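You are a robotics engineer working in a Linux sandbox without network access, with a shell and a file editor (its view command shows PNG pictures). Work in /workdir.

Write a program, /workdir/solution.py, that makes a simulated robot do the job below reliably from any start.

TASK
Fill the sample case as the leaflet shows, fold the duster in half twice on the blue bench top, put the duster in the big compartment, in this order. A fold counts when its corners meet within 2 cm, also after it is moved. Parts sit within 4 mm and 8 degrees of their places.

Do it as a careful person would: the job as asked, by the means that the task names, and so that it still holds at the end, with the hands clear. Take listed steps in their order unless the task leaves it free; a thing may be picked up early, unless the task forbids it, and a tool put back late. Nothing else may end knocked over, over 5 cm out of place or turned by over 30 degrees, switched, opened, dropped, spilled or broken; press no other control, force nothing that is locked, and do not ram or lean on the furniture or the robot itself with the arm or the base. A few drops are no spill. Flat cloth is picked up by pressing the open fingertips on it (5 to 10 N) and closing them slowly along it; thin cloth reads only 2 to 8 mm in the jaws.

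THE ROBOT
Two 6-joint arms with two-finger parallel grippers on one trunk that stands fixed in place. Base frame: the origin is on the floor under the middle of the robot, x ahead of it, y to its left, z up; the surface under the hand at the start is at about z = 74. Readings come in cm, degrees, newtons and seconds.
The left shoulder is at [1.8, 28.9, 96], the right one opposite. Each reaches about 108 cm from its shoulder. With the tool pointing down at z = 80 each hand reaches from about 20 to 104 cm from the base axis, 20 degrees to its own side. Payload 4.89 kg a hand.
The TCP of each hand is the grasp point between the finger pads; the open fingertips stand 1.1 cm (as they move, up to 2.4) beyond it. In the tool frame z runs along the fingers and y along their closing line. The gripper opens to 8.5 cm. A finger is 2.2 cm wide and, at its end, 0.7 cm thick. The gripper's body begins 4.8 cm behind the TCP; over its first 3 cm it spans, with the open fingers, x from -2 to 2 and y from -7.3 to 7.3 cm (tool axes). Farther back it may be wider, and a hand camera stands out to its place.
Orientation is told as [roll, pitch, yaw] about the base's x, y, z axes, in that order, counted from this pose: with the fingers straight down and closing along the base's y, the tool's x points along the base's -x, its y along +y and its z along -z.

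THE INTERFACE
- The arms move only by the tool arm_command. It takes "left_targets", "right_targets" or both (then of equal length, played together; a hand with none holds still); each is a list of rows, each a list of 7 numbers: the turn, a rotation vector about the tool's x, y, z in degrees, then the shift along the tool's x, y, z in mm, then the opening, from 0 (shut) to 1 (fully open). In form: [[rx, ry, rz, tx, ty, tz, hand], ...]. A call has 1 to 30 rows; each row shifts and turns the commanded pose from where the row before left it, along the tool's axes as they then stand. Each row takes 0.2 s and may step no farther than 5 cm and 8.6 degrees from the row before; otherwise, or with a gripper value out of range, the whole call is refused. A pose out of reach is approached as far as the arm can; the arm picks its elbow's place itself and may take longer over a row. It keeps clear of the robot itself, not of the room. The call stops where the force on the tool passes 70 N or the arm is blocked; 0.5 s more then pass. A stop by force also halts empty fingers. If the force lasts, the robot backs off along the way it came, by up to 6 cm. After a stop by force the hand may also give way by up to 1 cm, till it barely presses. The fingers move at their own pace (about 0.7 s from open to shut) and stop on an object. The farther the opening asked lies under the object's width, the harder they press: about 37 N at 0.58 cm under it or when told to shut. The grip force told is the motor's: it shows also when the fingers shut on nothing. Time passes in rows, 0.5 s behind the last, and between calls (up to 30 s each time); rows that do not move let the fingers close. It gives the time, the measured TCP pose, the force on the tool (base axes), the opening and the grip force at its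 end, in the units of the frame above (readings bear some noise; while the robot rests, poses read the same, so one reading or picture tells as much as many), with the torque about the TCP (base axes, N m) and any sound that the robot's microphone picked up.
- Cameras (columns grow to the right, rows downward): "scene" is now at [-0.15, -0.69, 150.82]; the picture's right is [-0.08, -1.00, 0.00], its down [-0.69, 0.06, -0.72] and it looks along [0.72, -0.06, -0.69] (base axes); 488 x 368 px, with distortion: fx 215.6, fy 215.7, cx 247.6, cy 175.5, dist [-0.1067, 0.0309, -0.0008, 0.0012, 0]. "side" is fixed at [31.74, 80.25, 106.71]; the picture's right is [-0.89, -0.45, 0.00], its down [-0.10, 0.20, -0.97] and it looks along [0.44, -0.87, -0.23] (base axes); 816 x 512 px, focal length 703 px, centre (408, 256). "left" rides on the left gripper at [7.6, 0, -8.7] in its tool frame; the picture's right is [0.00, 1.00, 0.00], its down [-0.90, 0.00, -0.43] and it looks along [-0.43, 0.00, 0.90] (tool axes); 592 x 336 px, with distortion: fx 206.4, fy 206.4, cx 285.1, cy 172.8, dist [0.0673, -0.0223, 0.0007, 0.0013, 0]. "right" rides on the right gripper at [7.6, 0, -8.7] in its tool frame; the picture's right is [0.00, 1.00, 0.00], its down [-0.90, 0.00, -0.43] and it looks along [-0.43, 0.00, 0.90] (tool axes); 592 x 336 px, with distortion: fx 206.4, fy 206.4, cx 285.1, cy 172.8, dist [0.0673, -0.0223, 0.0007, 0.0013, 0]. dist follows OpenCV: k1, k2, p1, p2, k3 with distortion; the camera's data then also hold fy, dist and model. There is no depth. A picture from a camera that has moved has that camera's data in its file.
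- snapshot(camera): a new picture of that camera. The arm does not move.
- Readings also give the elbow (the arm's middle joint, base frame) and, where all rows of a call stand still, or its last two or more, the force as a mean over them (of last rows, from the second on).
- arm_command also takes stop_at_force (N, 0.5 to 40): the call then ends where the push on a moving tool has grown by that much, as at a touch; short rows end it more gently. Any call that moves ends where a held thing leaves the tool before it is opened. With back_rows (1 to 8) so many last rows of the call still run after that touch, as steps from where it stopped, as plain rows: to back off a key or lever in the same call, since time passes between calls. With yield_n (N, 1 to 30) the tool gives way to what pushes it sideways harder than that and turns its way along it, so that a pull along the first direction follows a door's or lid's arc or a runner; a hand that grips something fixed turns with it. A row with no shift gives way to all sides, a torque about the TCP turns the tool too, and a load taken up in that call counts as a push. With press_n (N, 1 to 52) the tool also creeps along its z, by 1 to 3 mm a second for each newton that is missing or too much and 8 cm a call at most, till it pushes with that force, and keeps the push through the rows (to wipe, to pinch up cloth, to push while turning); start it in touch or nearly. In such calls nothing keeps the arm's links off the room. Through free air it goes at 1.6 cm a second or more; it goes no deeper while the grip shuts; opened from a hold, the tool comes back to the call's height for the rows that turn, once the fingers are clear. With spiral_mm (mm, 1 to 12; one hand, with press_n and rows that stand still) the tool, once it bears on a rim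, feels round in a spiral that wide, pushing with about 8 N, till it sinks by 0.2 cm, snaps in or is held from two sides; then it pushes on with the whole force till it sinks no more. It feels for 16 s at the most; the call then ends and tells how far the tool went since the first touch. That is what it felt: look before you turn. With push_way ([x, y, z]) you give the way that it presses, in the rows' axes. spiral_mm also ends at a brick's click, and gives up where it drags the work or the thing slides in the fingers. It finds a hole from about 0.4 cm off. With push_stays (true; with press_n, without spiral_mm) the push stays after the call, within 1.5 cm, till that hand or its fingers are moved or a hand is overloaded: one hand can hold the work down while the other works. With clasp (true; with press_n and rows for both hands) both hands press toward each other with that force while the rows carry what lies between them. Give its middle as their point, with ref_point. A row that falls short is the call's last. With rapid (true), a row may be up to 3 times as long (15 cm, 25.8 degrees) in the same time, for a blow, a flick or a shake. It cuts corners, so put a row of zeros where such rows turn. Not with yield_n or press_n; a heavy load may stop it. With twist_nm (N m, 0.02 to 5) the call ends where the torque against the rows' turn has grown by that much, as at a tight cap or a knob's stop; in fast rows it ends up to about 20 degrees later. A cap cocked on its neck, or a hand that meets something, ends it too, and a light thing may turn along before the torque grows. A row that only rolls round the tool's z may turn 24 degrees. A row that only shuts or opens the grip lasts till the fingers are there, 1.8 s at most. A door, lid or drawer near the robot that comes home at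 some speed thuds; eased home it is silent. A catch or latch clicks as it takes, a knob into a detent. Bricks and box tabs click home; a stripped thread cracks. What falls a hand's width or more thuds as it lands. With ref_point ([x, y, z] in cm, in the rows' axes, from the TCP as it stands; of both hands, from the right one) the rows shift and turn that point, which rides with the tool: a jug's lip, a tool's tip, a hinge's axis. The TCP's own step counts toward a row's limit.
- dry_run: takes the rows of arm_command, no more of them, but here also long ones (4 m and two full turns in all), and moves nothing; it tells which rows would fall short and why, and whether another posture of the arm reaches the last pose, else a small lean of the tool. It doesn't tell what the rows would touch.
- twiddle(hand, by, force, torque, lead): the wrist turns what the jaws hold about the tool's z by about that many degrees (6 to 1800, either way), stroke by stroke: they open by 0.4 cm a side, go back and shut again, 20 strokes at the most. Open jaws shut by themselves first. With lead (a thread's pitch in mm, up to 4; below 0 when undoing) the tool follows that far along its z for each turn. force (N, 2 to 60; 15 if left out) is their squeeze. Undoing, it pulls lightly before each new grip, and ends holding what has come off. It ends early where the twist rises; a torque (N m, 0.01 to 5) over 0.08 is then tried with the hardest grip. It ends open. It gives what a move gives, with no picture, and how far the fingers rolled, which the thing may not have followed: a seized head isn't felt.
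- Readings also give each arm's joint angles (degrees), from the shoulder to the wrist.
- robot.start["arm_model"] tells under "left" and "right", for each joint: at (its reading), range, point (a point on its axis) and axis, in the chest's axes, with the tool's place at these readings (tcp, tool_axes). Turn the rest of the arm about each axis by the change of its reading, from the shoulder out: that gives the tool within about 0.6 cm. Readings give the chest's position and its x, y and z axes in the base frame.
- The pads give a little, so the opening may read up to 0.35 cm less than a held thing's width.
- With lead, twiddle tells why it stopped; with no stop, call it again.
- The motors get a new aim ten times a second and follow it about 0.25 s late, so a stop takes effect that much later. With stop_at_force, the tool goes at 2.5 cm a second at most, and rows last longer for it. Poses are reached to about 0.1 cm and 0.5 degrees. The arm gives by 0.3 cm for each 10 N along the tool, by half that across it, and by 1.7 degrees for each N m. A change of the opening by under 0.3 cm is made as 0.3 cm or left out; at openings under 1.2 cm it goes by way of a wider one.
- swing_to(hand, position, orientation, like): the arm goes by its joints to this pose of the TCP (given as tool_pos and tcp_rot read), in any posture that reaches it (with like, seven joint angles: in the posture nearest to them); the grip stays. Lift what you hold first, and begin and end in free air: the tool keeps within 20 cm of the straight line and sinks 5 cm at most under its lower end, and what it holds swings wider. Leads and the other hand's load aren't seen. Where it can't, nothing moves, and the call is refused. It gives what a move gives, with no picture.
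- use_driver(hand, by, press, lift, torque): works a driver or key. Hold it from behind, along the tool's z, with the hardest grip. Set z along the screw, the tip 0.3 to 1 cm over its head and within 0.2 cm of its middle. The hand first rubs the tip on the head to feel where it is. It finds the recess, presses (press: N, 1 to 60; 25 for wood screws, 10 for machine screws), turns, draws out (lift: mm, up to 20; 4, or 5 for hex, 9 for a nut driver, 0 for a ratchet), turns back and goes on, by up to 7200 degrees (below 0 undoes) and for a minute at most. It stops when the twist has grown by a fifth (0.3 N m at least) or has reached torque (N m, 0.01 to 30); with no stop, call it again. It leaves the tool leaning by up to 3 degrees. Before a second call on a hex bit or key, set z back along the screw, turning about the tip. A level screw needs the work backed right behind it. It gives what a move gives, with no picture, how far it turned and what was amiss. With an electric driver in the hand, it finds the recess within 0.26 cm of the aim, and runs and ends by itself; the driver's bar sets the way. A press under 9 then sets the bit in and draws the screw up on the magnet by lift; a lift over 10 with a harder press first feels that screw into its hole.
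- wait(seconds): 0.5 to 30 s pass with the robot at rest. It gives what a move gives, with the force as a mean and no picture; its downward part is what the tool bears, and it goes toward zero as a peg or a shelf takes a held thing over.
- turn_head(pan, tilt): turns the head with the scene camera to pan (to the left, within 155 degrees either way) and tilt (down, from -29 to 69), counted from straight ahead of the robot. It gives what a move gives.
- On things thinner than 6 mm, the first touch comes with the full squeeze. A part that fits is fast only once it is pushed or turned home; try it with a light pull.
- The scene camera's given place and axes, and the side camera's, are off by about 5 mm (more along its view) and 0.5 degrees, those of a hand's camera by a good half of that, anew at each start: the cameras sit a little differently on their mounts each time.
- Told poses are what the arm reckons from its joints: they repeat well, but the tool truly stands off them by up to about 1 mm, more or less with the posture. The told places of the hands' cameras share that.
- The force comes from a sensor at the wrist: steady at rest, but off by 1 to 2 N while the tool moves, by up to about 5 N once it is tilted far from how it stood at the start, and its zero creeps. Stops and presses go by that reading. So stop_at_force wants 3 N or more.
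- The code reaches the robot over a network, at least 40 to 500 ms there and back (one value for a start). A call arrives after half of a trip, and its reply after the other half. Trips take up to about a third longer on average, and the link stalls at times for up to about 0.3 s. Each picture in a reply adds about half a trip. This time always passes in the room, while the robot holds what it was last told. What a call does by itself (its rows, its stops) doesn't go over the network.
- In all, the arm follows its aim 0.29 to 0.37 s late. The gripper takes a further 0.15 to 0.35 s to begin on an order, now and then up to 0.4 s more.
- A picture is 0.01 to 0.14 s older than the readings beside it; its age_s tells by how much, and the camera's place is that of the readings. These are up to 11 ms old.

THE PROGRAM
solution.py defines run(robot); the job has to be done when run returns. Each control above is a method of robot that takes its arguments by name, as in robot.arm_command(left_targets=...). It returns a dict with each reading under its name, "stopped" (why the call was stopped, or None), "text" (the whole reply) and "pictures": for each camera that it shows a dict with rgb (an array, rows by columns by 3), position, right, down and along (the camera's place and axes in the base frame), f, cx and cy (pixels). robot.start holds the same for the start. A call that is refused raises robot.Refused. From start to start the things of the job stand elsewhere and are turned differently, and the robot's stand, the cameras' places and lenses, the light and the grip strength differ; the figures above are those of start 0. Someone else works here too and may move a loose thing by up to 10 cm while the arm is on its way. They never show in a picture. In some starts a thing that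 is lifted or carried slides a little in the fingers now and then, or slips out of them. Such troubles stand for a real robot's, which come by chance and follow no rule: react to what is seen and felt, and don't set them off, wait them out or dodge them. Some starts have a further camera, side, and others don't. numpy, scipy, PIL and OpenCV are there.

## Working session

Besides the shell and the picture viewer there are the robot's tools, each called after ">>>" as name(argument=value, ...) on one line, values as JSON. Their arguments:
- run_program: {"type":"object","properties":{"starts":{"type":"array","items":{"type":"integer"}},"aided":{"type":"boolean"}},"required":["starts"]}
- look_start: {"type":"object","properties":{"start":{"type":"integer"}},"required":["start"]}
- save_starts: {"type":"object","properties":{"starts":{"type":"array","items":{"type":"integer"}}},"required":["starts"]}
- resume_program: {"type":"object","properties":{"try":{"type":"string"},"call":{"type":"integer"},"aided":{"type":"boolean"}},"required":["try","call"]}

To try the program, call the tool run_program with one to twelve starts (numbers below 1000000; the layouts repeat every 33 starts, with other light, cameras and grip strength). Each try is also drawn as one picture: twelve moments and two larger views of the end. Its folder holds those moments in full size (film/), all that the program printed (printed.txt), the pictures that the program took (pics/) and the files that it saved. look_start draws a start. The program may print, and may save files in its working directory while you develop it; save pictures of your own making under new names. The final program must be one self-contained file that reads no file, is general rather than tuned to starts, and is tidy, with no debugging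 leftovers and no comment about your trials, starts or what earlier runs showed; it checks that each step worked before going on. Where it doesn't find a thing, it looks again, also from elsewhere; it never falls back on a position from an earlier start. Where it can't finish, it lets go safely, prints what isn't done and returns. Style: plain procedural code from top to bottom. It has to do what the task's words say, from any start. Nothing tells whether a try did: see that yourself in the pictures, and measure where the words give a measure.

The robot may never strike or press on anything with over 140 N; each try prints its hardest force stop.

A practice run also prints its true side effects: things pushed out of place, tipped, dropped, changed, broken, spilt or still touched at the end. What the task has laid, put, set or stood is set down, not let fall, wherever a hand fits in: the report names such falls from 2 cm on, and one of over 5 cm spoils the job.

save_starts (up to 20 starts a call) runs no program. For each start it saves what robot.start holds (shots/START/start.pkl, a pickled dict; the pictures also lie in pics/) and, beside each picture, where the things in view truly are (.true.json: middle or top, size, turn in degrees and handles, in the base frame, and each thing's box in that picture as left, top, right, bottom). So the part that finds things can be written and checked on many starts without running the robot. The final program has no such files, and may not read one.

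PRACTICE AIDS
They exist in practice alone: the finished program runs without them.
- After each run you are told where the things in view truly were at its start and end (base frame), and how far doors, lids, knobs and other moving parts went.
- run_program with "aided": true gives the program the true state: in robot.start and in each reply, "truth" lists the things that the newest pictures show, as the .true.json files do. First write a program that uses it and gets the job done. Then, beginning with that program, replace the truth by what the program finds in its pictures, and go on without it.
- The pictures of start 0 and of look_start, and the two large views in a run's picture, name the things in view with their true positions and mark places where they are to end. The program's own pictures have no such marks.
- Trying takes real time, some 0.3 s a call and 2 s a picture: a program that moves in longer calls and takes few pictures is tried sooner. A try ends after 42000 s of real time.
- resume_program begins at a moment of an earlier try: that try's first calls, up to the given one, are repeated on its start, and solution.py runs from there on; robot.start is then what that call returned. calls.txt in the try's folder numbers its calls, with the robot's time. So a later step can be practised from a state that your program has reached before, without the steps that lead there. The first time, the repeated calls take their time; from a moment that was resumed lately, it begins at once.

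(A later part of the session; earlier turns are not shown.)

>>> run_program(starts=[33,34,36,37,38,42,44,45,50,54,63,64], aided=true)

```text
start 33: the program ran to its end; ended at 795 s after 419 calls; force stops 0; side effects: none; picture: runs/018_start33/film.png
truly, at the start (base frame, cm): sample case middle [81.7, 0.9, 75.1], turned 165.0 degrees; neon sample middle [98.4, -38.3, 74.8], turned -103.0 degrees; neon sample middle [71.1, -30.1, 74.8], turned -85.0 degrees; neon sample middle [68.4, -22.5, 74.8], turned -107.0 degrees; neon sample middle [67.7, -35.6, 74.8], turned -75.0 degrees; neon sample middle [77.1, -41.9, 74.8], turned 101.0 degrees; neon sample middle [86.5, -34.9, 74.8], turned -86.0 degrees; neon sample middle [81.4, -21.8, 74.8], turned -87.0 degrees; neon sample middle [68.2, -42.1, 74.8], turned 48.0 degrees; remote middle [99.2, -26.6, 74.8], turned 173.0 degrees; battery pack middle [83.9, -28.3, 75.1], turned 105.0 degrees; duster middle [82.5, 32.8, 76.4], its own corners [[78.6, 42.4, 76.4], [83.4, 36.8, 74.1], [91.5, 28.5, 74.5], [81.4, 40.2, 76.4]], 20% lying open; blue bench top top [94.0, 10.0, 74.0], turned -90.0 degrees; big compartment top [87.2, 5.7, 74.5], turned 165.0 degrees
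truly, at the end (base frame, cm): sample case middle [81.7, 0.8, 75.1], turned 165.0 degrees; neon sample middle [90.1, -12.3, 75.3], turned -15.0 degrees; neon sample middle [87.0, -11.4, 75.3], turned -15.0 degrees; neon sample middle [83.8, -10.5, 75.3], turned -15.0 degrees; neon sample middle [80.5, -9.7, 75.3], turned -15.0 degrees; neon sample middle [77.3, -8.8, 75.3], turned 165.0 degrees; neon sample middle [74.2, -8.0, 75.3], turned -15.0 degrees; neon sample middle [71.0, -7.1, 75.3], turned -15.0 degrees; neon sample middle [67.9, -6.3, 75.3], turned 165.0 degrees; remote middle [72.4, 4.5, 75.3], turned -15.0 degrees; battery pack middle [74.7, 13.5, 75.6], turned 165.0 degrees; duster middle [86.8, 5.7, 74.9], its own corners [[78.1, 0.6, 74.8], [78.4, 0.3, 74.6], [78.9, 0.1, 75.2], [79.0, -0.1, 75.0]], 26% lying open; blue bench top top [94.0, 10.0, 74.0], turned -90.0 degrees; big compartment top [87.1, 5.6, 74.5], turned 165.0 degrees
Done.

start 34: the program ran to its end; ended at 694 s after 418 calls; force stops 0; side effects: none; picture: runs/018_start34/film.png
truly, at the start (base frame, cm): sample case middle [77.6, 3.5, 75.1], turned 176.0 degrees; neon sample middle [106.2, -37.5, 74.8], turned -39.0 degrees; neon sample middle [78.2, -33.3, 74.8], turned -77.0 degrees; neon sample middle [69.3, -25.0, 74.8], turned 166.0 degrees; neon sample middle [81.8, -22.6, 74.8], turned 151.0 degrees; neon sample middle [67.6, -36.5, 74.8], turned -81.0 degrees; neon sample middle [63.5, -21.5, 74.8], turned -4.0 degrees; neon sample middle [74.1, -21.3, 74.8], turned 178.0 degrees; neon sample middle [99.1, -30.0, 74.8], turned -103.0 degrees; remote middle [94.3, -20.1, 74.8], turned 164.0 degrees; battery pack middle [90.4, -39.3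, 75.1], turned 70.0 degrees; duster middle [82.9, 30.2, 75.7], its own corners [[76.9, 37.6, 76.3], [81.6, 33.3, 74.1], [95.3, 25.2, 74.1], [80.9, 38.0, 76.2]], 27% lying open; blue bench top top [94.0, 10.0, 74.0], turned -90.0 degrees; big compartment top [82.1, 9.2, 74.5], turned 176.0 degrees
truly, at the end (base frame, cm): sample case middle [77.5, 3.3, 75.1], turned 176.0 degrees; neon sample middle [88.3, -7.9, 75.3], turned 175.0 degrees; neon sample middle [85.0, -7.8, 75.3], turned -4.0 degrees; neon sample middle [81.6, -7.5, 75.3], turned 176.0 degrees; neon sample middle [78.4, -7.2, 75.3], turned 176.0 degrees; neon sample middle [75.1, -7.0, 75.3], turned -4.0 degrees; neon sample middle [71.9, -6.7, 75.3], turned -5.0 degrees; neon sample middle [68.5, -6.5, 75.3], turned 175.0 degrees; neon sample middle [65.2, -6.1, 75.3], turned -5.0 degrees; remote middle [67.7, 5.2, 75.3], turned 176.0 degrees; battery pack middle [68.4, 14.4, 75.6], turned 176.0 degrees; duster middle [81.8, 8.7, 74.9], its own corners [[74.2, 2.3, 75.1], [74.6, 2.6, 75.2], [74.2, 1.9, 74.8], [74.3, 2.2, 74.9]], 27% lying open; blue bench top top [94.0, 10.0, 74.0], turned -90.0 degrees; big compartment top [82.0, 9.0, 74.5], turned 176.0 degrees
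Done.

start 36: the program ran to its end; ended at 1002 s after 589 calls; force stops 0; side effects: sc cloth is still touched; picture: runs/018_start36/film.png
truly, at the start (base frame, cm): sample case middle [83.3, 12.6, 75.1], turned -93.0 degrees; neon sample middle [85.8, -15.9, 74.8], turned -173.0 degrees; neon sample middle [70.5, -18.9, 74.8], turned 154.0 degrees; neon sample middle [64.4, -6.1, 74.8], turned -92.0 degrees; neon sample middle [83.0, -24.7, 74.8], turned -101.0 degrees; neon sample middle [67.6, -30.8, 74.8], turned 65.0 degrees; neon sample middle [71.5, -39.5, 74.8], turned 4.0 degrees; neon sample middle [74.0, -8.4, 74.8], turned -96.0 degrees; neon sample middle [78.2, -28.4, 74.8], turned -88.0 degrees; remote middle [93.4, -17.0, 74.8], turned 14.0 degrees; battery pack middle [88.1, -32.9, 75.1], turned 134.0 degrees; duster middle [77.5, 35.8, 75.7], its own corners [[72.0, 44.6, 74.7], [77.5, 39.4, 74.1], [86.7, 32.3, 74.1], [81.7, 45.0, 74.3]], 25% lying open; blue bench top top [94.0, 20.0, 74.0], turned -90.0 degrees; big compartment top [77.5, 16.9, 74.5], turned -93.0 degrees
truly, at the end (base frame, cm): sample case middle [83.2, 12.6, 75.1], turned -93.0 degrees; neon sample middle [94.2, 23.6, 75.3], turned -93.0 degrees; neon sample middle [94.1, 20.3, 75.3], turned -93.0 degrees; neon sample middle [93.9, 17.0, 75.3], turned -93.0 degrees; neon sample middle [93.7, 13.7, 75.3], turned -93.0 degrees; neon sample middle [93.5, 10.4, 75.3], turned 87.0 degrees; neon sample middle [93.3, 7.0, 75.3], turned 87.0 degrees; neon sample middle [93.1, 3.8, 75.3], turned -93.0 degrees; neon sample middle [92.9, 0.5, 75.3], turned -94.0 degrees; remote middle [81.5, 2.7, 75.3], turned -94.0 degrees; battery pack middle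 [72.2, 3.1, 75.6], turned 87.0 degrees; duster middle [51.1, -21.3, 90.9], its own corners [[52.0, -35.4, 105.9], [51.9, -7.6, 106.3], [50.8, -6.4, 76.4], [52.1, -34.9, 76.8]], 14% lying open; blue bench top top [94.0, 20.0, 74.0], turned -90.0 degrees; big compartment top [77.5, 16.9, 74.5], turned -93.0 degrees

start 37: the program ran to its end; ended at 973 s after 455 calls; force stops 0; side effects: none; picture: runs/018_start37/film.png
truly, at the start (base frame, cm): sample case middle [79.9, 1.5, 75.1], turned 82.0 degrees; neon sample middle [79.0, -20.0, 74.8], turned -79.0 degrees; neon sample middle [65.3, -30.4, 74.8], turned -87.0 degrees; neon sample middle [72.6, -25.0, 74.8], turned 96.0 degrees; neon sample middle [77.4, -42.8, 74.8], turned -88.0 degrees; neon sample middle [64.5, -39.6, 74.8], turned -57.0 degrees; neon sample middle [73.6, -33.4, 74.8], turned 157.0 degrees; neon sample middle [95.9, -20.1, 74.8], turned 42.0 degrees; neon sample middle [63.5, -23.4, 74.8], turned 179.0 degrees; remote middle [86.8, -33.4, 74.8], turned -107.0 degrees; battery pack middle [103.0, -29.0, 75.1], turned -63.0 degrees; duster middle [77.2, 32.3, 75.7], its own corners [[69.1, 39.5, 75.6], [76.3, 36.0, 74.1], [87.4, 28.3, 74.6], [77.7, 42.0, 74.1]], 27% lying open; blue bench top top [94.0, 10.0, 74.0], turned -90.0 degrees; big compartment top [85.3, -3.3, 74.5], turned 82.0 degrees
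truly, at the end (base frame, cm): sample case middle [79.7, 1.5, 75.1], turned 82.0 degrees; neon sample middle [67.8, -8.6, 75.3], turned -97.0 degrees; neon sample middle [68.3, -5.2, 75.3], turned -98.0 degrees; neon sample middle [68.6, -2.0, 75.3], turned 82.0 degrees; neon sample middle [69.1, 1.2, 75.3], turned -97.0 degrees; neon sample middle [69.6, 4.5, 75.3], turned -98.0 degrees; neon sample middle [70.0, 7.9, 75.3], turned 82.0 degrees; neon sample middle [70.4, 11.1, 75.3], turned 82.0 degrees; neon sample middle [70.9, 14.4, 75.3], turned 82.0 degrees; remote middle [82.2, 11.3, 75.3], turned -98.0 degrees; battery pack middle [91.4, 9.9, 75.6], turned -98.0 degrees; duster middle [84.9, -2.9, 75.2], its own corners [[79.3, 4.7, 75.4], [79.0, 5.0, 74.6], [79.2, 4.8, 74.8], [79.1, 4.6, 75.3]], 25% lying open; blue bench top top [94.0, 10.0, 74.0], turned -90.0 degrees; big compartment top [85.1, -3.3, 74.5], turned 82.0 degrees
Done.

start 38: the program ran to its end; ended at 1006 s after 602 calls; force stops 0; side effects: sc cloth is still touched; picture: runs/018_start38/film.png
truly, at the start (base frame, cm): sample case middle [78.0, 2.9, 75.1], turned -86.0 degrees; neon sample middle [71.9, -24.4, 74.8], turned -72.0 degrees; neon sample middle [88.1, -46.5, 74.8], turned -58.0 degrees; neon sample middle [63.5, -20.4, 74.8], turned -156.0 degrees; neon sample middle [76.8, -29.8, 74.8], turned -72.0 degrees; neon sample middle [64.2, -30.9, 74.8], turned -163.0 degrees; neon sample middle [79.2, -35.8, 74.8], turned 69.0 degrees; neon sample middle [87.9, -28.6, 74.8], turned -64.0 degrees; neon sample middle [67.3, -48.2, 74.8], turned -146.0 degrees; remote middle [87.2, -18.5, 74.8], turned 50.0 degrees; battery pack middle [95.8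, -25.3, 75.1], turned -92.0 degrees; duster middle [83.7, 26.8, 76.1], its own corners [[78.2, 35.7, 74.2], [83.5, 29.1, 74.1], [92.3, 24.3, 74.1], [81.3, 33.5, 76.3]], 20% lying open; blue bench top top [94.0, 10.0, 74.0], turned -90.0 degrees; big compartment top [71.7, 6.4, 74.5], turned -86.0 degrees
truly, at the end (base frame, cm): sample case middle [77.8, 2.9, 75.1], turned -85.0 degrees; neon sample middle [87.2, 15.1, 75.3], turned -86.0 degrees; neon sample middle [87.4, 11.9, 75.3], turned -86.0 degrees; neon sample middle [87.7, 8.6, 75.3], turned -86.0 degrees; neon sample middle [88.0, 5.3, 75.3], turned -86.0 degrees; neon sample middle [88.3, 2.0, 75.3], turned -86.0 degrees; neon sample middle [88.5, -1.2, 75.3], turned 94.0 degrees; neon sample middle [88.8, -4.5, 75.3], turned -86.0 degrees; neon sample middle [89.1, -7.8, 75.3], turned -86.0 degrees; remote middle [77.4, -7.1, 75.3], turned 94.0 degrees; battery pack middle [68.0, -7.9, 75.6], turned -85.0 degrees; duster middle [72.1, -31.8, 74.5], its own corners [[59.1, -25.1, 74.1], [80.9, -21.9, 78.1], [78.5, -44.3, 74.4], [58.7, -45.5, 74.1]], 65% lying open; blue bench top top [94.0, 10.0, 74.0], turned -90.0 degrees; big compartment top [71.5, 6.4, 74.5], turned -85.0 degrees

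start 42: the program ran to its end; ended at 902 s after 437 calls; force stops 0; side effects: none; picture: runs/018_start42/film.png
truly, at the start (base frame, cm): sample case middle [82.2, 0.7, 75.1], turned -91.0 degrees; neon sample middle [75.7, -24.8, 74.8], turned 7.0 degrees; neon sample middle [66.3, -45.2, 74.8], turned 176.0 degrees; neon sample middle [75.2, -40.6, 74.8], turned -144.0 degrees; neon sample middle [61.9, -50.4, 74.8], turned 179.0 degrees; neon sample middle [80.1, -49.2, 74.8], turned 79.0 degrees; neon sample middle [65.2, -24.2, 74.8], turned 57.0 degrees; neon sample middle [94.0, -47.8, 74.8], turned 108.0 degrees; neon sample middle [67.5, -32.5, 74.8], turned -106.0 degrees; remote middle [96.5, -31.4, 74.8], turned 67.0 degrees; battery pack middle [88.5, -19.7, 75.1], turned -175.0 degrees; duster middle [82.9, 25.2, 75.7], its own corners [[76.9, 32.6, 76.3], [81.6, 28.4, 74.1], [95.3, 20.3, 74.1], [80.9, 33.0, 76.2]], 27% lying open; blue bench top top [94.0, 5.0, 74.0], turned -90.0 degrees; big compartment top [76.2, 4.8, 74.5], turned -91.0 degrees
truly, at the end (base frame, cm): sample case middle [81.9, 0.7, 75.1], turned -91.0 degrees; neon sample middle [92.4, 12.2, 75.3], turned 90.0 degrees; neon sample middle [92.3, 8.8, 75.3], turned -91.0 degrees; neon sample middle [92.3, 5.5, 75.3], turned -91.0 degrees; neon sample middle [92.3, 2.3, 75.3], turned -91.0 degrees; neon sample middle [92.3, -1.1, 75.3], turned 89.0 degrees; neon sample middle [92.2, -4.3, 75.3], turned 89.0 degrees; neon sample middle [92.2, -7.6, 75.3], turned 90.0 degrees; neon sample middle [92.1, -10.9, 75.3], turned -90.0 degrees; remote middle [80.5, -9.3, 75.3], turned 90.0 degrees; battery pack middle [71.3, -9.2, 75.6], turned 90.0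 degrees; duster middle [75.5, 4.8, 74.9], its own corners [[68.8, -2.3, 75.3], [68.9, -2.2, 75.0], [68.0, -1.9, 74.7], [68.2, -2.1, 74.6]], 27% lying open; blue bench top top [94.0, 5.0, 74.0], turned -90.0 degrees; big compartment top [76.0, 4.8, 74.5], turned -91.0 degrees
Done.

start 44: the program ran to its end; ended at 891 s after 513 calls; force stops 0; side effects: sc cloth is still touched; picture: runs/018_start44/film.png
truly, at the start (base frame, cm): sample case middle [76.8, 5.5, 75.1], turned -90.0 degrees; neon sample middle [80.1, -19.1, 74.8], turned -175.0 degrees; neon sample middle [87.6, -22.1, 74.8], turned -32.0 degrees; neon sample middle [64.1, -35.9, 74.8], turned 61.0 degrees; neon sample middle [72.5, -24.2, 74.8], turned -100.0 degrees; neon sample middle [73.6, -39.1, 74.8], turned -120.0 degrees; neon sample middle [66.2, -19.1, 74.8], turned 100.0 degrees; neon sample middle [94.8, -13.8, 74.8], turned 100.0 degrees; neon sample middle [78.5, -31.3, 74.8], turned 35.0 degrees; remote middle [94.8, -27.0, 74.8], turned 177.0 degrees; battery pack middle [96.3, -38.7, 75.1], turned 47.0 degrees; duster middle [77.9, 31.1, 76.1], its own corners [[69.9, 38.3, 75.4], [77.5, 35.4, 74.1], [86.6, 32.5, 74.4], [71.0, 37.0, 76.4]], 21% lying open; blue bench top top [94.0, 15.0, 74.0], turned -90.0 degrees; big compartment top [70.8, 9.5, 74.5], turned -90.0 degrees
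truly, at the end (base frame, cm): sample case middle [76.5, 5.5, 75.1], turned -90.0 degrees; neon sample middle [87.0, 16.9, 75.3], turned -91.0 degrees; neon sample middle [86.9, 13.6, 75.3], turned -90.0 degrees; neon sample middle [86.9, 10.3, 75.3], turned 90.0 degrees; neon sample middle [86.8, 7.1, 75.3], turned -90.0 degrees; neon sample middle [86.9, 3.8, 75.3], turned -91.0 degrees; neon sample middle [86.9, 0.4, 75.3], turned 90.0 degrees; neon sample middle [86.9, -2.9, 75.3], turned 89.0 degrees; neon sample middle [86.8, -6.2, 75.3], turned 90.0 degrees; remote middle [75.3, -4.5, 75.3], turned 90.0 degrees; battery pack middle [65.9, -4.4, 75.6], turned 90.0 degrees; duster middle [70.3, -21.7, 74.2], its own corners [[55.8, -28.6, 73.6], [84.0, -29.2, 74.1], [84.3, -29.1, 75.5], [55.7, -28.1, 74.3]], 51% lying open; blue bench top top [94.0, 15.0, 74.0], turned -90.0 degrees; big compartment top [70.6, 9.5, 74.5], turned -90.0 degrees

start 45: the program ran to its end; ended at 626 s after 372 calls; force stops 0; side effects: none; picture: runs/018_start45/film.png
truly, at the start (base frame, cm): sample case middle [81.0, 3.3, 75.1], turned -5.0 degrees; neon sample middle [66.9, -18.8, 74.8], turned 92.0 degrees; neon sample middle [66.0, -45.5, 74.8], turned -161.0 degrees; neon sample middle [66.3, -33.3, 74.8], turned -6.0 degrees; neon sample middle [85.7, -41.5, 74.8], turned -104.0 degrees; neon sample middle [75.1, -32.1, 74.8], turned 142.0 degrees; neon sample middle [86.1, -31.4, 74.8], turned 66.0 degrees; neon sample middle [97.5, -21.1, 74.8], turned -3.0 degrees; neon sample middle [64.1, -24.6, 74.8], turned -104.0 degrees; remote middle [75.0, -43.0, 74.8], turned 41.0 degrees; battery pack middle [82.7, -21.9, 75.1], turned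 -33.0 degrees; duster middle [86.8, 34.9, 75.6], its own corners [[79.2, 43.0, 74.3], [85.4, 37.3, 74.1], [95.7, 32.3, 74.1], [89.3, 44.6, 74.1]], 28% lying open; blue bench top top [94.0, 10.0, 74.0], turned -90.0 degrees; big compartment top [76.5, -2.3, 74.5], turned -5.0 degrees
truly, at the end (base frame, cm): sample case middle [81.0, 3.3, 75.1], turned -5.0 degrees; neon sample middle [70.3, 14.6, 75.3], turned 175.0 degrees; neon sample middle [73.7, 14.4, 75.3], turned -5.0 degrees; neon sample middle [77.0, 14.0, 75.3], turned -5.0 degrees; neon sample middle [80.3, 13.7, 75.3], turned -5.0 degrees; neon sample middle [83.6, 13.4, 75.3], turned 175.0 degrees; neon sample middle [86.8, 13.3, 75.3], turned -5.0 degrees; neon sample middle [90.0, 13.0, 75.3], turned -5.0 degrees; neon sample middle [93.4, 12.7, 75.3], turned 175.0 degrees; remote middle [90.8, 1.1, 75.3], turned 175.0 degrees; battery pack middle [90.1, -8.1, 75.6], turned -5.0 degrees; duster middle [76.2, -2.5, 74.9], its own corners [[70.1, 5.4, 74.8], [69.5, 4.5, 75.2], [69.7, 4.8, 75.3], [70.2, 5.6, 74.6]], 26% lying open; blue bench top top [94.0, 10.0, 74.0], turned -90.0 degrees; big compartment top [76.5, -2.4, 74.5], turned -5.0 degrees
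Done.

start 50: the program ran to its end; ended at 681 s after 396 calls; force stops 0; side effects: none; picture: runs/018_start50/film.png
truly, at the start (base frame, cm): sample case middle [82.2, -0.5, 75.1], turned 93.0 degrees; neon sample middle [92.5, -24.3, 74.8], turned -58.0 degrees; neon sample middle [70.3, -45.9, 74.8], turned -56.0 degrees; neon sample middle [71.4, -27.9, 74.8], turned -47.0 degrees; neon sample middle [78.9, -31.1, 74.8], turned -171.0 degrees; neon sample middle [69.0, -19.3, 74.8], turned -107.0 degrees; neon sample middle [85.9, -46.0, 74.8], turned 88.0 degrees; neon sample middle [80.9, -40.6, 74.8], turned -88.0 degrees; neon sample middle [82.6, -22.3, 74.8], turned 125.0 degrees; remote middle [93.4, -34.2, 74.8], turned -55.0 degrees; battery pack middle [103.0, -20.1, 75.1], turned -51.0 degrees; duster middle [88.6, 32.0, 75.8], its own corners [[80.0, 37.7, 74.8], [88.0, 36.0, 74.1], [99.7, 33.8, 74.4], [81.5, 37.3, 75.5]], 21% lying open; blue bench top top [99.0, 10.0, 74.0], turned -90.0 degrees; big compartment top [88.4, -4.2, 74.5], turned 93.0 degrees
truly, at the end (base frame, cm): sample case middle [82.0, -0.5, 75.1], turned 93.0 degrees; neon sample middle [72.2, -12.6, 75.3], turned -87.0 degrees; neon sample middle [72.0, -9.3, 75.3], turned -87.0 degrees; neon sample middle [71.9, -6.0, 75.3], turned -87.0 degrees; neon sample middle [71.7, -2.7, 75.3], turned -87.0 degrees; neon sample middle [71.6, 0.6, 75.3], turned -87.0 degrees; neon sample middle [71.3, 3.9, 75.3], turned 93.0 degrees; neon sample middle [71.2, 7.1, 75.3], turned -87.0 degrees; neon sample middle [71.0, 10.5, 75.3], turned 93.0 degrees; remote middle [82.6, 9.5, 75.3], turned -87.0 degrees; battery pack middle [91.9, 10.0, 75.6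], turned -87.0 degrees; duster middle [88.1, -4.2, 74.9], its own corners [[80.8, -11.5, 75.0], [81.5, -11.8, 74.6], [81.7, -11.5, 75.5], [81.4, -11.2, 75.5]], 27% lying open; blue bench top top [99.0, 10.0, 74.0], turned -90.0 degrees; big compartment top [88.2, -4.2, 74.5], turned 93.0 degrees
Done.

start 54: the program ran to its end; ended at 1001 s after 589 calls; force stops 0; side effects: sc cloth is still touched; picture: runs/018_start54/film.png
truly, at the start (base frame, cm): sample case middle [78.7, 8.3, 75.1], turned -100.0 degrees; neon sample middle [71.8, -26.3, 74.8], turned 49.0 degrees; neon sample middle [81.2, -15.2, 74.8], turned 103.0 degrees; neon sample middle [99.3, -17.9, 74.8], turned 174.0 degrees; neon sample middle [95.4, -38.1, 74.8], turned -49.0 degrees; neon sample middle [64.1, -20.7, 74.8], turned -172.0 degrees; neon sample middle [77.5, -43.6, 74.8], turned 19.0 degrees; neon sample middle [66.3, -35.7, 74.8], turned -96.0 degrees; neon sample middle [85.2, -32.2, 74.8], turned -97.0 degrees; remote middle [83.3, -23.7, 74.8], turned -82.0 degrees; battery pack middle [95.6, -27.8, 75.1], turned 107.0 degrees; duster middle [87.2, 33.9, 75.7], its own corners [[77.5, 39.4, 77.1], [85.0, 35.3, 74.1], [93.9, 36.2, 74.1], [85.7, 43.3, 74.1]], 28% lying open; blue bench top top [94.0, 15.0, 74.0], turned -90.0 degrees; big compartment top [73.5, 13.2, 74.5], turned -100.0 degrees
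truly, at the end (base frame, cm): sample case middle [78.5, 8.3, 75.1], turned -100.0 degrees; neon sample middle [90.8, 17.8, 75.3], turned 80.0 degrees; neon sample middle [90.1, 14.6, 75.3], turned 80.0 degrees; neon sample middle [89.5, 11.3, 75.3], turned 80.0 degrees; neon sample middle [89.0, 8.0, 75.3], turned -100.0 degrees; neon sample middle [88.5, 4.8, 75.3], turned -100.0 degrees; neon sample middle [87.9, 1.5, 75.3], turned 80.0 degrees; neon sample middle [87.3, -1.6, 75.3], turned -100.0 degrees; neon sample middle [86.7, -4.9, 75.3], turned -100.0 degrees; remote middle [75.5, -1.3, 75.3], turned -100.0 degrees; battery pack middle [66.3, 0.3, 75.6], turned 80.0 degrees; duster middle [52.2, -29.0, 98.4], its own corners [[49.6, -33.2, 86.8], [52.0, -12.5, 107.5], [55.0, -27.1, 84.3], [51.6, -40.1, 106.8]], 19% lying open; blue bench top top [94.0, 15.0, 74.0], turned -90.0 degrees; big compartment top [73.3, 13.3, 74.5], turned -100.0 degrees

start 63: the program ran to its end; ended at 754 s after 376 calls; force stops 0; side effects: none; picture: runs/018_start63/film.png
truly, at the start (base frame, cm): sample case middle [77.0, 1.8, 75.1], turned -2.0 degrees; neon sample middle [71.1, -44.9, 74.8], turned -161.0 degrees; neon sample middle [82.8, -43.2, 74.8], turned 148.0 degrees; neon sample middle [65.7, -21.7, 74.8], turned -94.0 degrees; neon sample middle [98.9, -11.1, 74.8], turned 145.0 degrees; neon sample middle [66.4, -37.7, 74.8], turned 91.0 degrees; neon sample middle [100.5, -34.0, 74.8], turned -10.0 degrees; neon sample middle [74.4, -32.9, 74.8], turned -84.0 degrees; neon sample middle [63.0, -27.3, 74.8], turned -125.0 degrees; remote middle [80.4, -24.8, 74.8], turned 83.0 degrees; battery pack middle [91.4, -33.8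, 75.1], turned 44.0 degrees; duster middle [86.1, 32.0, 76.4], its own corners [[80.2, 39.8, 75.6], [87.0, 35.6, 74.1], [93.6, 30.2, 74.1], [82.2, 37.6, 77.1]], 19% lying open; blue bench top top [94.0, 10.0, 74.0], turned -90.0 degrees; big compartment top [72.8, -4.1, 74.5], turned -2.0 degrees
truly, at the end (base frame, cm): sample case middle [76.9, 1.6, 75.1], turned -2.0 degrees; neon sample middle [65.7, 12.4, 75.3], turned -2.0 degrees; neon sample middle [69.1, 12.2, 75.3], turned 178.0 degrees; neon sample middle [72.4, 12.1, 75.3], turned -2.0 degrees; neon sample middle [75.6, 11.9, 75.3], turned 178.0 degrees; neon sample middle [78.8, 11.9, 75.3], turned 178.0 degrees; neon sample middle [82.2, 11.9, 75.3], turned -2.0 degrees; neon sample middle [85.6, 11.6, 75.3], turned -2.0 degrees; neon sample middle [88.7, 11.7, 75.3], turned 178.0 degrees; remote middle [86.9, 0.0, 75.3], turned 178.0 degrees; battery pack middle [86.6, -9.3, 75.6], turned 178.0 degrees; duster middle [72.0, -4.7, 75.0], its own corners [[64.7, -11.3, 74.9], [64.9, -11.3, 74.8], [64.3, -11.3, 74.6], [65.5, -11.2, 75.2]], 26% lying open; blue bench top top [94.0, 10.0, 74.0], turned -90.0 degrees; big compartment top [72.8, -4.3, 74.5], turned -2.0 degrees
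Not done: the battery pack is not in its pocket.

start 64: the program ran to its end; ended at 814 s after 386 calls; force stops 0; side effects: none; picture: runs/018_start64/film.png
truly, at the start (base frame, cm): sample case middle [80.8, 11.0, 75.1], turned 163.0 degrees; neon sample middle [60.0, -17.4, 74.8], turned 171.0 degrees; neon sample middle [77.3, -18.4, 74.8], turned -59.0 degrees; neon sample middle [73.7, -11.7, 74.8], turned -89.0 degrees; neon sample middle [77.0, -25.6, 74.8], turned -58.0 degrees; neon sample middle [66.8, -23.3, 74.8], turned -89.0 degrees; neon sample middle [75.1, -36.6, 74.8], turned 116.0 degrees; neon sample middle [84.3, -20.5, 74.8], turned -9.0 degrees; neon sample middle [67.5, -28.4, 74.8], turned -105.0 degrees; remote middle [90.3, -22.1, 74.8], turned 163.0 degrees; battery pack middle [96.7, -20.4, 75.1], turned -2.0 degrees; duster middle [83.4, 44.2, 75.7], its own corners [[75.0, 51.0, 74.9], [82.7, 45.8, 74.1], [91.4, 44.0, 74.1], [83.1, 54.1, 74.1]], 26% lying open; blue bench top top [94.0, 20.0, 74.0], turned -90.0 degrees; big compartment top [86.4, 15.5, 74.5], turned 163.0 degrees
truly, at the end (base frame, cm): sample case middle [80.7, 10.8, 75.1], turned 163.0 degrees; neon sample middle [88.8, -2.6, 75.3], turned 163.0 degrees; neon sample middle [85.6, -1.6, 75.3], turned -17.0 degrees; neon sample middle [82.5, -0.7, 75.3], turned -17.0 degrees; neon sample middle [79.3, 0.3, 75.3], turned -17.0 degrees; neon sample middle [76.1, 1.2, 75.3], turned -17.0 degrees; neon sample middle [73.0, 2.2, 75.3], turned 163.0 degrees; neon sample middle [69.8, 3.1, 75.3], turned -18.0 degrees; neon sample middle [66.7, 4.1, 75.3], turned -17.0 degrees; remote middle [71.4, 14.7, 75.3], turned 163.0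 degrees; battery pack middle [74.2, 23.6, 75.6], turned -17.0 degrees; duster middle [85.8, 15.5, 74.9], its own corners [[81.3, 24.1, 75.2], [81.4, 23.7, 75.3], [80.9, 24.4, 75.0], [80.5, 24.1, 75.1]], 27% lying open; blue bench top top [94.0, 20.0, 74.0], turned -90.0 degrees; big compartment top [86.3, 15.3, 74.5], turned 163.0 degrees; marker middle [70.1, -79.8, 74.8], turned 5.0 degrees; torch middle [70.0, -87.0, 75.2], turned -6.0 degrees
Done.
```

```bash
cd /workdir && for s in 33 34 36 37 38 42 44 45 50 54 63 64; do echo "--- $s $(grep -a 'left over' runs/018_start$s/log.txt) $(grep -a '^zone' runs/018_start$s/log.txt)"; grep -a "==\|stopped" runs/018_start$s/log.txt | grep -av "== box\|attempt" | cut -c1-110; done
```

```text
--- 33 left over [] 399.8 1261 zone left 20.63 57.95 {'sideways': 1}
   stopped: stopped in row 14 (right hand): the held thing left the tool
   stopped: stopped in row 5 (right hand): the held thing left the tool
brought #286 t 487.4 real 2341 l [57.7, 47.6, 92.6, -94.2, 23.8, -31.0] F [-0.4, -1.5, 1.3] gap 0.22 r [60.0, 
== spread 0 False 487.4
== spread 0 True 590.4
== fold 1 True 647.2
== fit [30.01, 14.64, 14.43] [0.32, 0.81, 29.2, 28.41, 29.1, 28.51] 0.4
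== fold 2 True 718.8
== fit [15.12, 14.76, 15.0] [0.58, 0.5, 0.32, 0.78, 0.28, 0.22] 0.5
== stow 3 True 777.2
== fit [15.94, 15.16, 15.85] [0.42, 0.22, 0.54, 1.14, 0.94, 0.72] 0.6
--- 34 left over [] 389.8 1241 zone right -14.24 58.05 {'sideways': 0}
   stopped: stopped in row 5 (right hand): the held thing left the tool
   stopped: stopped in row 1 (right hand): the held thing left the tool
== spread 0 False 409.0
== spread 0 True 501.2
== fold 1 True 550.1
== fit [30.25, 14.64, 14.58] [0.5, 0.2, 29.0, 28.7, 28.71, 29.0] 0.3
== fold 2 True 617.9
== fit [15.05, 14.88, 14.92] [0.32, 0.3, 0.6, 0.1, 0.32, 0.3] 0.5
== stow 3 True 677.4
== fit [15.84, 15.27, 15.45] [0.5, 0.32, 0.81, 0.14, 0.4, 0.5] 0.4
--- 36 left over [] 571.0 1798 zone right -2.71 58.05 {'sideways': 0}
   stopped: stopped in row 9 (left hand): the held thing left the tool
   stopped: stopped in row 4 (left hand): the held thing left the tool
   stopped: stopped in row 7 (right hand): the held thing left the tool
== spread 0 True 653.4
== fold 0 False 731.6
== spread 0 True 811.4
== fold 0 False 889.8
== spread 0 True 967.4
--- 37 left over [] 442.2 1429 zone left 18.01 58.05 {'sideways': 1}
== spread 0 True 535.7
== fold 0 False 632.3
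== spread 0 True 736.1
== fold 1 True 797.8
== fit [29.87, 14.53, 14.54] [29.1, 28.7, 0.54, 0.22, 28.6, 29.2] 0.3
== fold 2 True 885.0
== fit [15.12, 14.71, 14.77] [0.5, 0.22, 0.36, 0.3, 0.14, 0.32] 0.8
== stow 3 True 953.3
== fit [16.23, 14.4, 15.35] [0.42, 0.22, 0.28, 0.22, 0.14, 0.41] 0.8
--- 38 left over [] 359.7 1108 zone right -12.76 58.05 {'sideways': 0}
   stopped: stopped in row 7 (right hand): the held thing left the tool
== spread 0 True 439.7
== fold 0 False 516.3
== fold 0 False 591.0
== spread 0 True 675.2
== spread 0 True 752.2
== fold 0 False 831.7
== fold 0 False 903.4
== spread 0 True 987.1
--- 42 left over [] 440.0 1391 zone left 15.51 58.15 {'sideways': 0}
== spread 0 False 507.8
== spread 0 False 579.5
== spread 0 True 687.1
== fold 1 True 744.7
== fit [30.04, 14.5, 14.75] [0.45, 0.36, 29.2, 29.3, 29.6, 28.91] 0.7
== fold 2 True 818.5
== fit [15.3, 15.02, 14.85] [0.22, 0.54, 0.54, 0.22, 0.42, 0.0] 0.8
== stow 3 True 884.4
== fit [15.86, 15.26, 15.46] [0.14, 0.28, 0.95, 0.63, 0.89, 0.71] 0.7
--- 44 left over [] 334.4 1014 zone right -8.91 58.1 {'sideways': 0}
   stopped: stopped in row 3 (right hand): the held thing left the tool
== spread 0 True 412.8
== fold 1 True 462.0
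== fit [30.59, 14.77, 15.26] [28.81, 29.0, 1.39, 1.87, 29.55, 28.33] 0.2
== fold 2 True 534.0
== fit [15.92, 14.86, 14.79] [0.95, 0.89, 2.15, 2.42, 1.6, 2.77] 0.7
   stopped: stopped in row 9 (left hand): the held thing left the tool
brought #373 t 615.2 real 3741 l [59.1, -12.6, 99.2, -93.5, 8.0, -40.3] F [0.2, 0.0, 0.6] gap 0.0 r [59.0, -37
== spread 0 False 615.2
== spread 0 False 713.2
== spread 0 True 807.9
== fold 1 True 856.2
== fit [29.91, 14.65, 14.43] [28.62, 29.01, 0.36, 0.51, 28.92, 28.7] 1.5
--- 45 left over [] 358.8 1085 zone right -14.42 58.1 {'sideways': 1}
== spread 0 True 439.9
== fold 1 True 487.6
== fit [29.77, 14.53, 14.54] [29.0, 29.2, 0.22, 0.14, 29.1, 29.1] 0.6
== fold 2 True 551.5
== fit [15.55, 14.79, 14.67] [1.42, 1.5, 0.22, 0.28, 1.22, 1.7] 0.6
== stow 3 True 607.9
== fit [16.24, 15.38, 15.32] [1.08, 0.94, 0.36, 0.22, 0.72, 1.3] 0.7
--- 50 left over [] 334.9 1012 zone left 14.92 63.0 {'sideways': 0}
== spread 0 False 405.1
== spread 0 True 490.4
== fold 1 True 540.1
== fit [30.24, 14.65, 14.65] [0.54, 0.92, 29.3, 28.6, 29.5, 28.41] 0.4
== fold 2 True 607.2
== fit [15.13, 14.9, 15.31] [0.81, 0.14, 0.36, 0.63, 0.51, 0.36] 1.1
== stow 3 True 665.4
== fit [15.77, 15.13, 15.57] [0.76, 0.42, 0.36, 0.67, 0.9, 0.61] 0.9
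--- 54 left over [] 354.3 1083 zone right -8.82 58.05 {'sideways': 0}
== spread 0 True 433.2
== fold 0 False 509.2
== spread 0 True 577.5
== fold 0 False 652.7
== spread 0 True 723.0
== fold 0 False 798.6
== spread 0 True 871.6
== fold 0 False 928.6
== spread 0 False 960.0
--- 63 left over ['battery pack'] 455.1 1505 zone left 18.53 58.05 {'sideways': 1}
== spread 0 True 559.4
== fold 1 True 615.1
== fit [29.94, 14.53, 14.53] [29.3, 29.04, 0.1, 1.63, 29.3, 29.03] 0.5
== fold 2 True 688.0
== fit [15.07, 14.67, 14.82] [0.3, 0.5, 0.14, 0.63, 0.22, 0.36] 0.6
== stow 3 True 738.0
== fit [15.99, 15.22, 15.21] [0.2, 1.2, 0.6, 0.81, 0.4, 0.61] 0.6
--- 64 left over [] 371.0 1137 zone right -9.29 58.0 {'sideways': 0}
== spread 0 True 486.2
== spread 0 True 588.9
== fold 1 True 646.4
== fit [29.97, 14.55, 14.55] [0.45, 0.1, 28.8, 29.31, 29.21, 28.9] 0.5
== fold 2 True 725.2
== fit [15.12, 15.12, 14.64] [0.51, 0.78, 0.91, 0.41, 0.45, 0.64] 0.4
== stow 3 True 793.5
== fit [15.97, 15.65, 15.25] [0.41, 0.5, 0.86, 0.8, 0.5, 0.98] 0.3
```

```bash
cd /workdir && for s in 36 38 54 37; do echo "--- $s"; grep -a -B1 "^   below\|== fold 0 False" runs/018_start$s/log.txt | grep -a "below" | sed 's/ t [0-9.]* real [0-9]*//' | cut -c1-170; done; python3 tl.py 018_start36 018_start38 018_start54 018_start37 | cut -c1-420
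```

```text
--- 36
--- 38
--- 54
below #549  ([[68.9, -14.0, 85.5], [69.5, -42.1, 83.6], [62.4, -42.8, 74.1], [64.0, -16.1, 75.7]], 0.49, 85.5)
   below None ([62.9, -42.9], 95, 1.0)
below #555  ([[68.9, -14.0, 85.4], [69.5, -42.1, 83.6], [62.7, -42.7, 74.1], [64.5, -15.7, 75.7]], 0.5, 85.5)
   below None ([63.1, -42.8], 94, 1.0)
--- 37
below #389  ([[68.8, 22.7, 86.0], [69.0, 50.9, 85.2], [61.0, 49.7, 74.4], [62.0, 21.3, 74.6]], 0.5, 86.0)
   below ([61.4, 49.8], 97, 1.0) ([61.9, 21.3], 86, 1.0)
below #422  ([[69.0, 37.2, 85.4], [61.7, 37.6, 74.1], [61.9, 37.5, 74.3], [68.9, 37.3, 85.3]], 0.26, 85.5)
   below ([61.9, 37.7], 93, 1.0) ([61.1, 22.8], 86, 1.0)
018_start36 STOP 9 (left hand): the held thing left the tool STOP 4 (left hand): the held thing left the tool STOP 7 (right hand): the held thing left the tool [right -2.71 front 58.05 {'sideways': 0}] L356 
  A0/0 box[18.2,15.24]0.79 p#359(0.24) e9.7 e3.4 e1.1 e0.5 d4.0 t#373(0.21) e1.9 e1.0 e-0.5 R384 d4.3 t#388(0.17) e0.7 R395 spread 0 True 653.4 L399 
  A0/0 box[30.96,25.74]0.83 L401 edge[59.02,-21.86,5.59]29.43 slid L406 edge[57.18,-22.14,-0.67]29.13 slid L411 edge[56.99,-21.58,-2.07]29.03 slid L416 edge[57.1,-21.51,-2.09]28.78 slid L421 edge[57.34,-21.68,-1.15]28.97 slid L426 edge[57.37,-21.64,-0.39]28.7 slid L431 edge[57.47,-21.56,-0.23]28.4 slid L436 edge[57.68,-21.74,-0.94]27.95 slid fold 0 False 731.6 L442 
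  A0/0 box[29.45,13.96]0.78 p#445(0.28) side e7.5 e1.2 e0.6 d4.2 t#457(0.38) e-2.6 e2.0 e0.7 R470 d3.6 t#474(0.21) e2.0 e0.2 R483 spread 0 True 811.4 L487 
  A0/0 box[29.69,27.1]0.91 L489 edge[60.68,-16.59,-11.65]29.62 slid L494 edge[56.71,-21.79,-1.62]29.27 slid L499 edge[56.62,-21.45,-1.58]28.88 slid L504 edge[56.67,-21.66,0.47]29.06 slid L509 edge[56.91,-22.02,-0.04]28.95 slid L514 edge[57.07,-21.62,0.49]29.18 slid L519 edge[57.48,-21.56,0.62]29.32 slid L524 edge[57.77,-21.67,-0.16]29.24 slid fold 0 False 889.8 L530 
  A0/0 box[29.17,18.29]0.88 p#533(0.24) side e8.8 e5.3 e-0.1 d3.3 t#545(0.24) e1.7 e1.7 e1.2 e1.1 e0.2 R560 d4.0 t#564(0.21) e3.5 e-0.6 R573 spread 0 True 967.4 L577 
  A0/0 box[29.61,25.3]0.96 L579 edge[59.34,-21.52,-2.63]29.12 slid L584 edge[56.43,-21.56,0.76]28.97 t#587(0.17,0.24)
018_start38 STOP 7 (right hand): the held thing left the tool [right -12.76 front 58.05 {'sideways': 0}] L246 
  A0/0 box[20.15,13.12]0.71 p#249(0.45) e-0.6 d2.8 t#257(0.25) e-6.8 e1.8 e1.3 e0.5 R272 d3.5 t#276(0.2) e0.8 R283 spread 0 True 439.7 L287 
  A0/0 box[29.59,29.05]0.87 L289 edge[58.47,-31.38,4.33]29.38 slid L294 edge[57.13,-31.68,1.26]29.37 slid L299 edge[57.15,-31.67,1.15]29.33 slid L304 edge[57.18,-31.65,1.22]29.33 slid L309 edge[57.16,-31.65,1.18]29.4 slid L314 edge[57.11,-31.66,1.07]29.3 slid L319 edge[57.12,-31.65,1.18]29.3 slid L324 edge[57.14,-31.63,1.19]29.34 slid fold 0 False 516.3 L330 
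  A0/0 box[29.94,29.33]0.91 L332 edge[57.11,-31.7,1.17]29.34 slid L337 edge[57.15,-31.64,1.09]29.38 slid L342 edge[57.12,-31.7,1.18]29.33 slid L347 edge[57.13,-31.66,1.06]29.32 slid L352 edge[57.1,-31.68,1.15]29.33 slid L357 edge[57.09,-31.67,1.12]29.36 slid L362 edge[57.14,-31.64,1.41]29.19 slid L367 edge[57.15,-31.66,1.5]29.07 slid fold 0 False 591.0 L373 
  A0/0 box[29.89,29.2]0.91 p#376(0.2) side e8.3 e3.1 e1.4 e0.5 d3.8 t#390(0.2) e-2.6 e2.2 e1.1 e-0.2 R405 d4.6 t#409(0.2) e1.2 e-0.4 R418 spread 0 True 675.2 L422 
  A0/0 box[26.55,26.09]0.86 p#425(0.25) side e9.6 e3.0 e0.0 d3.2 t#437(0.17) e3.9 e3.0 e2.5 e0.7 R450 d4.7 t#454(0.2) e3.0 e-0.1 R463 spread 0 True 752.2 L467 
  A0/0 box[29.72,25.37]0.95 L469 edge[58.79,-34.18,2.38]29.29 slid L474 edge[58.81,-34.13,2.3]29.26 slid L479 edge[58.84,-34.24,2.35]29.42 slid L484 edge[58.77,-34.18,2.37]29.3 slid L489 edge[58.85,-34.21,2.3]29.29 slid L494 edge[58.82,-34.24,2.4]29.32 slid L499 edge[58.8,-34.17,2.31]29.27 slid L504 edge[58.79,-34.18,2.37]29.32 slid fold 0 False 831.7 L510 
  A0/0 box[29.46,25.48]0.95 L512 edge[57.41,-32.67,-2.82]29.36 slid L517 edge[57.46,-32.68,-2.79]29.41 slid L522 edge[57.46,-32.68,-2.74]29.37 slid L527 edge[57.86,-32.75,-1.82]29.34 slid L532 edge[57.52,-32.32,-3.3]29.35 slid L537 edge[57.07,-32.19,-3.13]28.61 slid L542 edge[57.09,-32.25,-3.07]28.69 slid L547 edge[57.06,-32.21,-3.12]28.68 slid fold 0 False 903.4 L553 
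  A0/0 box[29.49,25.36]0.95 p#556(0.25) side e8.4 e2.6 e-0.5 d2.2 t#568(0.2) e-4.3 e4.0 e2.4 e0.1 R583 d4.3 t#587(0.2) e1.6 e-0.5 R596 spread 0 True 987.1 L600 
  A0/0 box[26.28,25.65]0.88
018_start54 [right -8.82 front 58.05 {'sideways': 0}] L240 
  A0/0 box[20.3,15.43]0.79 p#243(0.24) e7.9 e0.2 d3.6 t#253(0.19) e0.4 R260 d4.1 t#264(0.29) e2.2 e-0.5 R273 spread 0 True 433.2 L277 
  A0/0 box[29.22,28.91]0.89 L279 edge[59.85,-26.75,4.39]29.25 slid L284 edge[56.82,-28.09,1.08]29.0 slid L289 edge[56.67,-27.79,-1.14]29.05 slid L294 edge[56.69,-27.6,-1.5]28.74 slid L299 edge[56.8,-27.65,-1.86]28.5 slid L304 edge[57.25,-27.87,-1.8]28.64 slid L309 edge[57.35,-27.91,-1.86]28.43 slid L314 edge[57.41,-27.83,-0.18]28.6 slid fold 0 False 509.2 L320 
  A0/0 box[28.07,20.92]0.87 p#323(0.24) side e9.4 e2.6 e1.6 e0.4 d3.6 t#337(0.24) e0.7 R344 d4.2 t#348(0.29) e0.8 R355 spread 0 True 577.5 L359 
  A0/0 box[29.09,25.33]0.89 L361 edge[59.06,-28.1,-4.93]29.42 slid L366 edge[57.18,-27.23,-0.83]28.53 slid L371 edge[57.28,-28.17,0.75]29.0 slid L376 edge[57.31,-27.92,0.35]29.19 slid L381 edge[57.53,-27.92,0.14]29.05 slid L386 edge[57.7,-27.72,0.92]28.58 slid L391 edge[57.74,-28.03,0.53]28.43 slid L396 edge[57.78,-28.23,0.41]28.12 slid fold 0 False 652.7 L402 
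  A0/0 box[27.7,10.43]0.9 p#405(0.24) side e10.1 e0.5 d3.2 t#415(0.19) e2.8 e3.1 e1.6 e0.0 R428 d3.5 t#432(0.24) e3.6 e-0.4 R441 spread 0 True 723.0 L445 
  A0/0 box[29.88,29.38]0.96 L447 edge[59.44,-26.74,-3.35]28.75 slid L452 edge[56.95,-27.88,3.31]29.04 slid L457 edge[56.82,-28.16,2.66]29.14 slid L462 edge[56.93,-27.95,1.6]28.77 slid L467 edge[57.09,-27.93,1.92]28.73 slid L472 edge[57.47,-27.53,0.72]29.41 slid L477 edge[57.43,-28.03,1.3]29.49 slid L482 edge[57.35,-28.05,0.84]29.43 slid fold 0 False 798.6 L488 
  A0/0 box[29.15,17.69]0.93 p#491(0.24) side e9.2 e3.0 e1.2 e0.2 d2.9 t#505(0.24) e2.5 e1.8 e0.8 R516 d3.8 t#520(0.19) e2.0 e-0.4 R529 spread 0 True 871.6 L533 
  A0/0 box[28.78,26.73]0.82 L535 edge[61.29,-25.69,-10.61]28.95 slid L540 edge[56.2,-27.46,0.86]28.22 t#543(0.19,0.29) below below fold 0 False 928.6 R559 L563 
  A0/0 box[30.51,14.74]0.94 p#566(0.0) side R569 spread 0 False 960.0 L572 
  A0/0 box[30.36,14.75]0.93 p#575(0.29) side e13.6 e1.6 e0.0 d3.5 t#587(0.19)
018_start37 [left 18.01 front 58.05 {'sideways': 1}] L246 
  A0/0 box[19.54,13.98]0.82 p#249(0.33) e8.1 e3.6 e0.5 d4.0 t#261(0.21) e0.6 R268 d4.1 t#272(0.21) e0.3 R279 spread 0 True 535.7 L283 
  A0/0 box[27.8,25.28]0.79 L285 edge[63.78,34.19,25.91]28.82 slid L290 edge[61.31,34.85,9.95]28.94 slid L295 edge[56.85,36.49,-0.32]28.7 slid L300 edge[56.92,37.06,-1.83]28.5 slid L305 edge[57.03,37.13,-1.08]28.01 slid L310 edge[57.22,36.76,-0.93]27.87 slid L315 edge[57.67,36.68,-1.05]27.25 slid L320 edge[57.7,36.97,-1.19]26.52 slid fold 0 False 632.3 L326 
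  A0/0 box[26.72,13.25]0.78 p#329(0.27) side e7.6 e2.6 e1.4 e0.0 d3.2 t#343(0.21) e-0.9 e2.3 e0.8 R356 d4.7 t#360(0.21) e1.4 e-0.6 R369 spread 0 True 736.1 L373 
  A0/0 box[29.59,29.4]0.9 L375 edge[59.17,36.9,-6.67]29.19 slid L380 edge[56.09,37.33,-1.03]28.51 t#383(0.21,0.21) below R392 fold 1 True 797.8 L396 
  A0/1 box[29.87,14.79]0.96 fit [29.87, 14.53, 14.54] [29.1, 28.7, 0.54, 0.22, 28.6, 29.2] 0.3 L398 edge[68.43,20.65,89.43]14.7 slid L403 edge[59.93,35.47,7.75]15.78 slid L408 edge[55.77,30.43,-0.54]15.13 slid L413 edge[55.88,29.93,0.57]15.03 t#416(0.33,0.27) below R425 fold 2 True 885.0 L430 
  A0/2 box[15.12,14.79]0.97 fit [15.12, 14.71, 14.77] [0.5, 0.22, 0.36, 0.3, 0.14, 0.32] 0.8 L432 edge[60.97,30.66,-5.13]15.13 slid L437 edge[55.72,30.0,0.0]15.0 slid L442 edge[56.02,29.93,0.57]15.13 t#445(0.48,0.48) R450 stow 3 True 953.3 L454 
  A0/2 box[16.23,15.35]0.93 fit [16.23, 14.4, 15.35] [0.42, 0.22, 0.28, 0.22, 0.14, 0.41] 0.8
```

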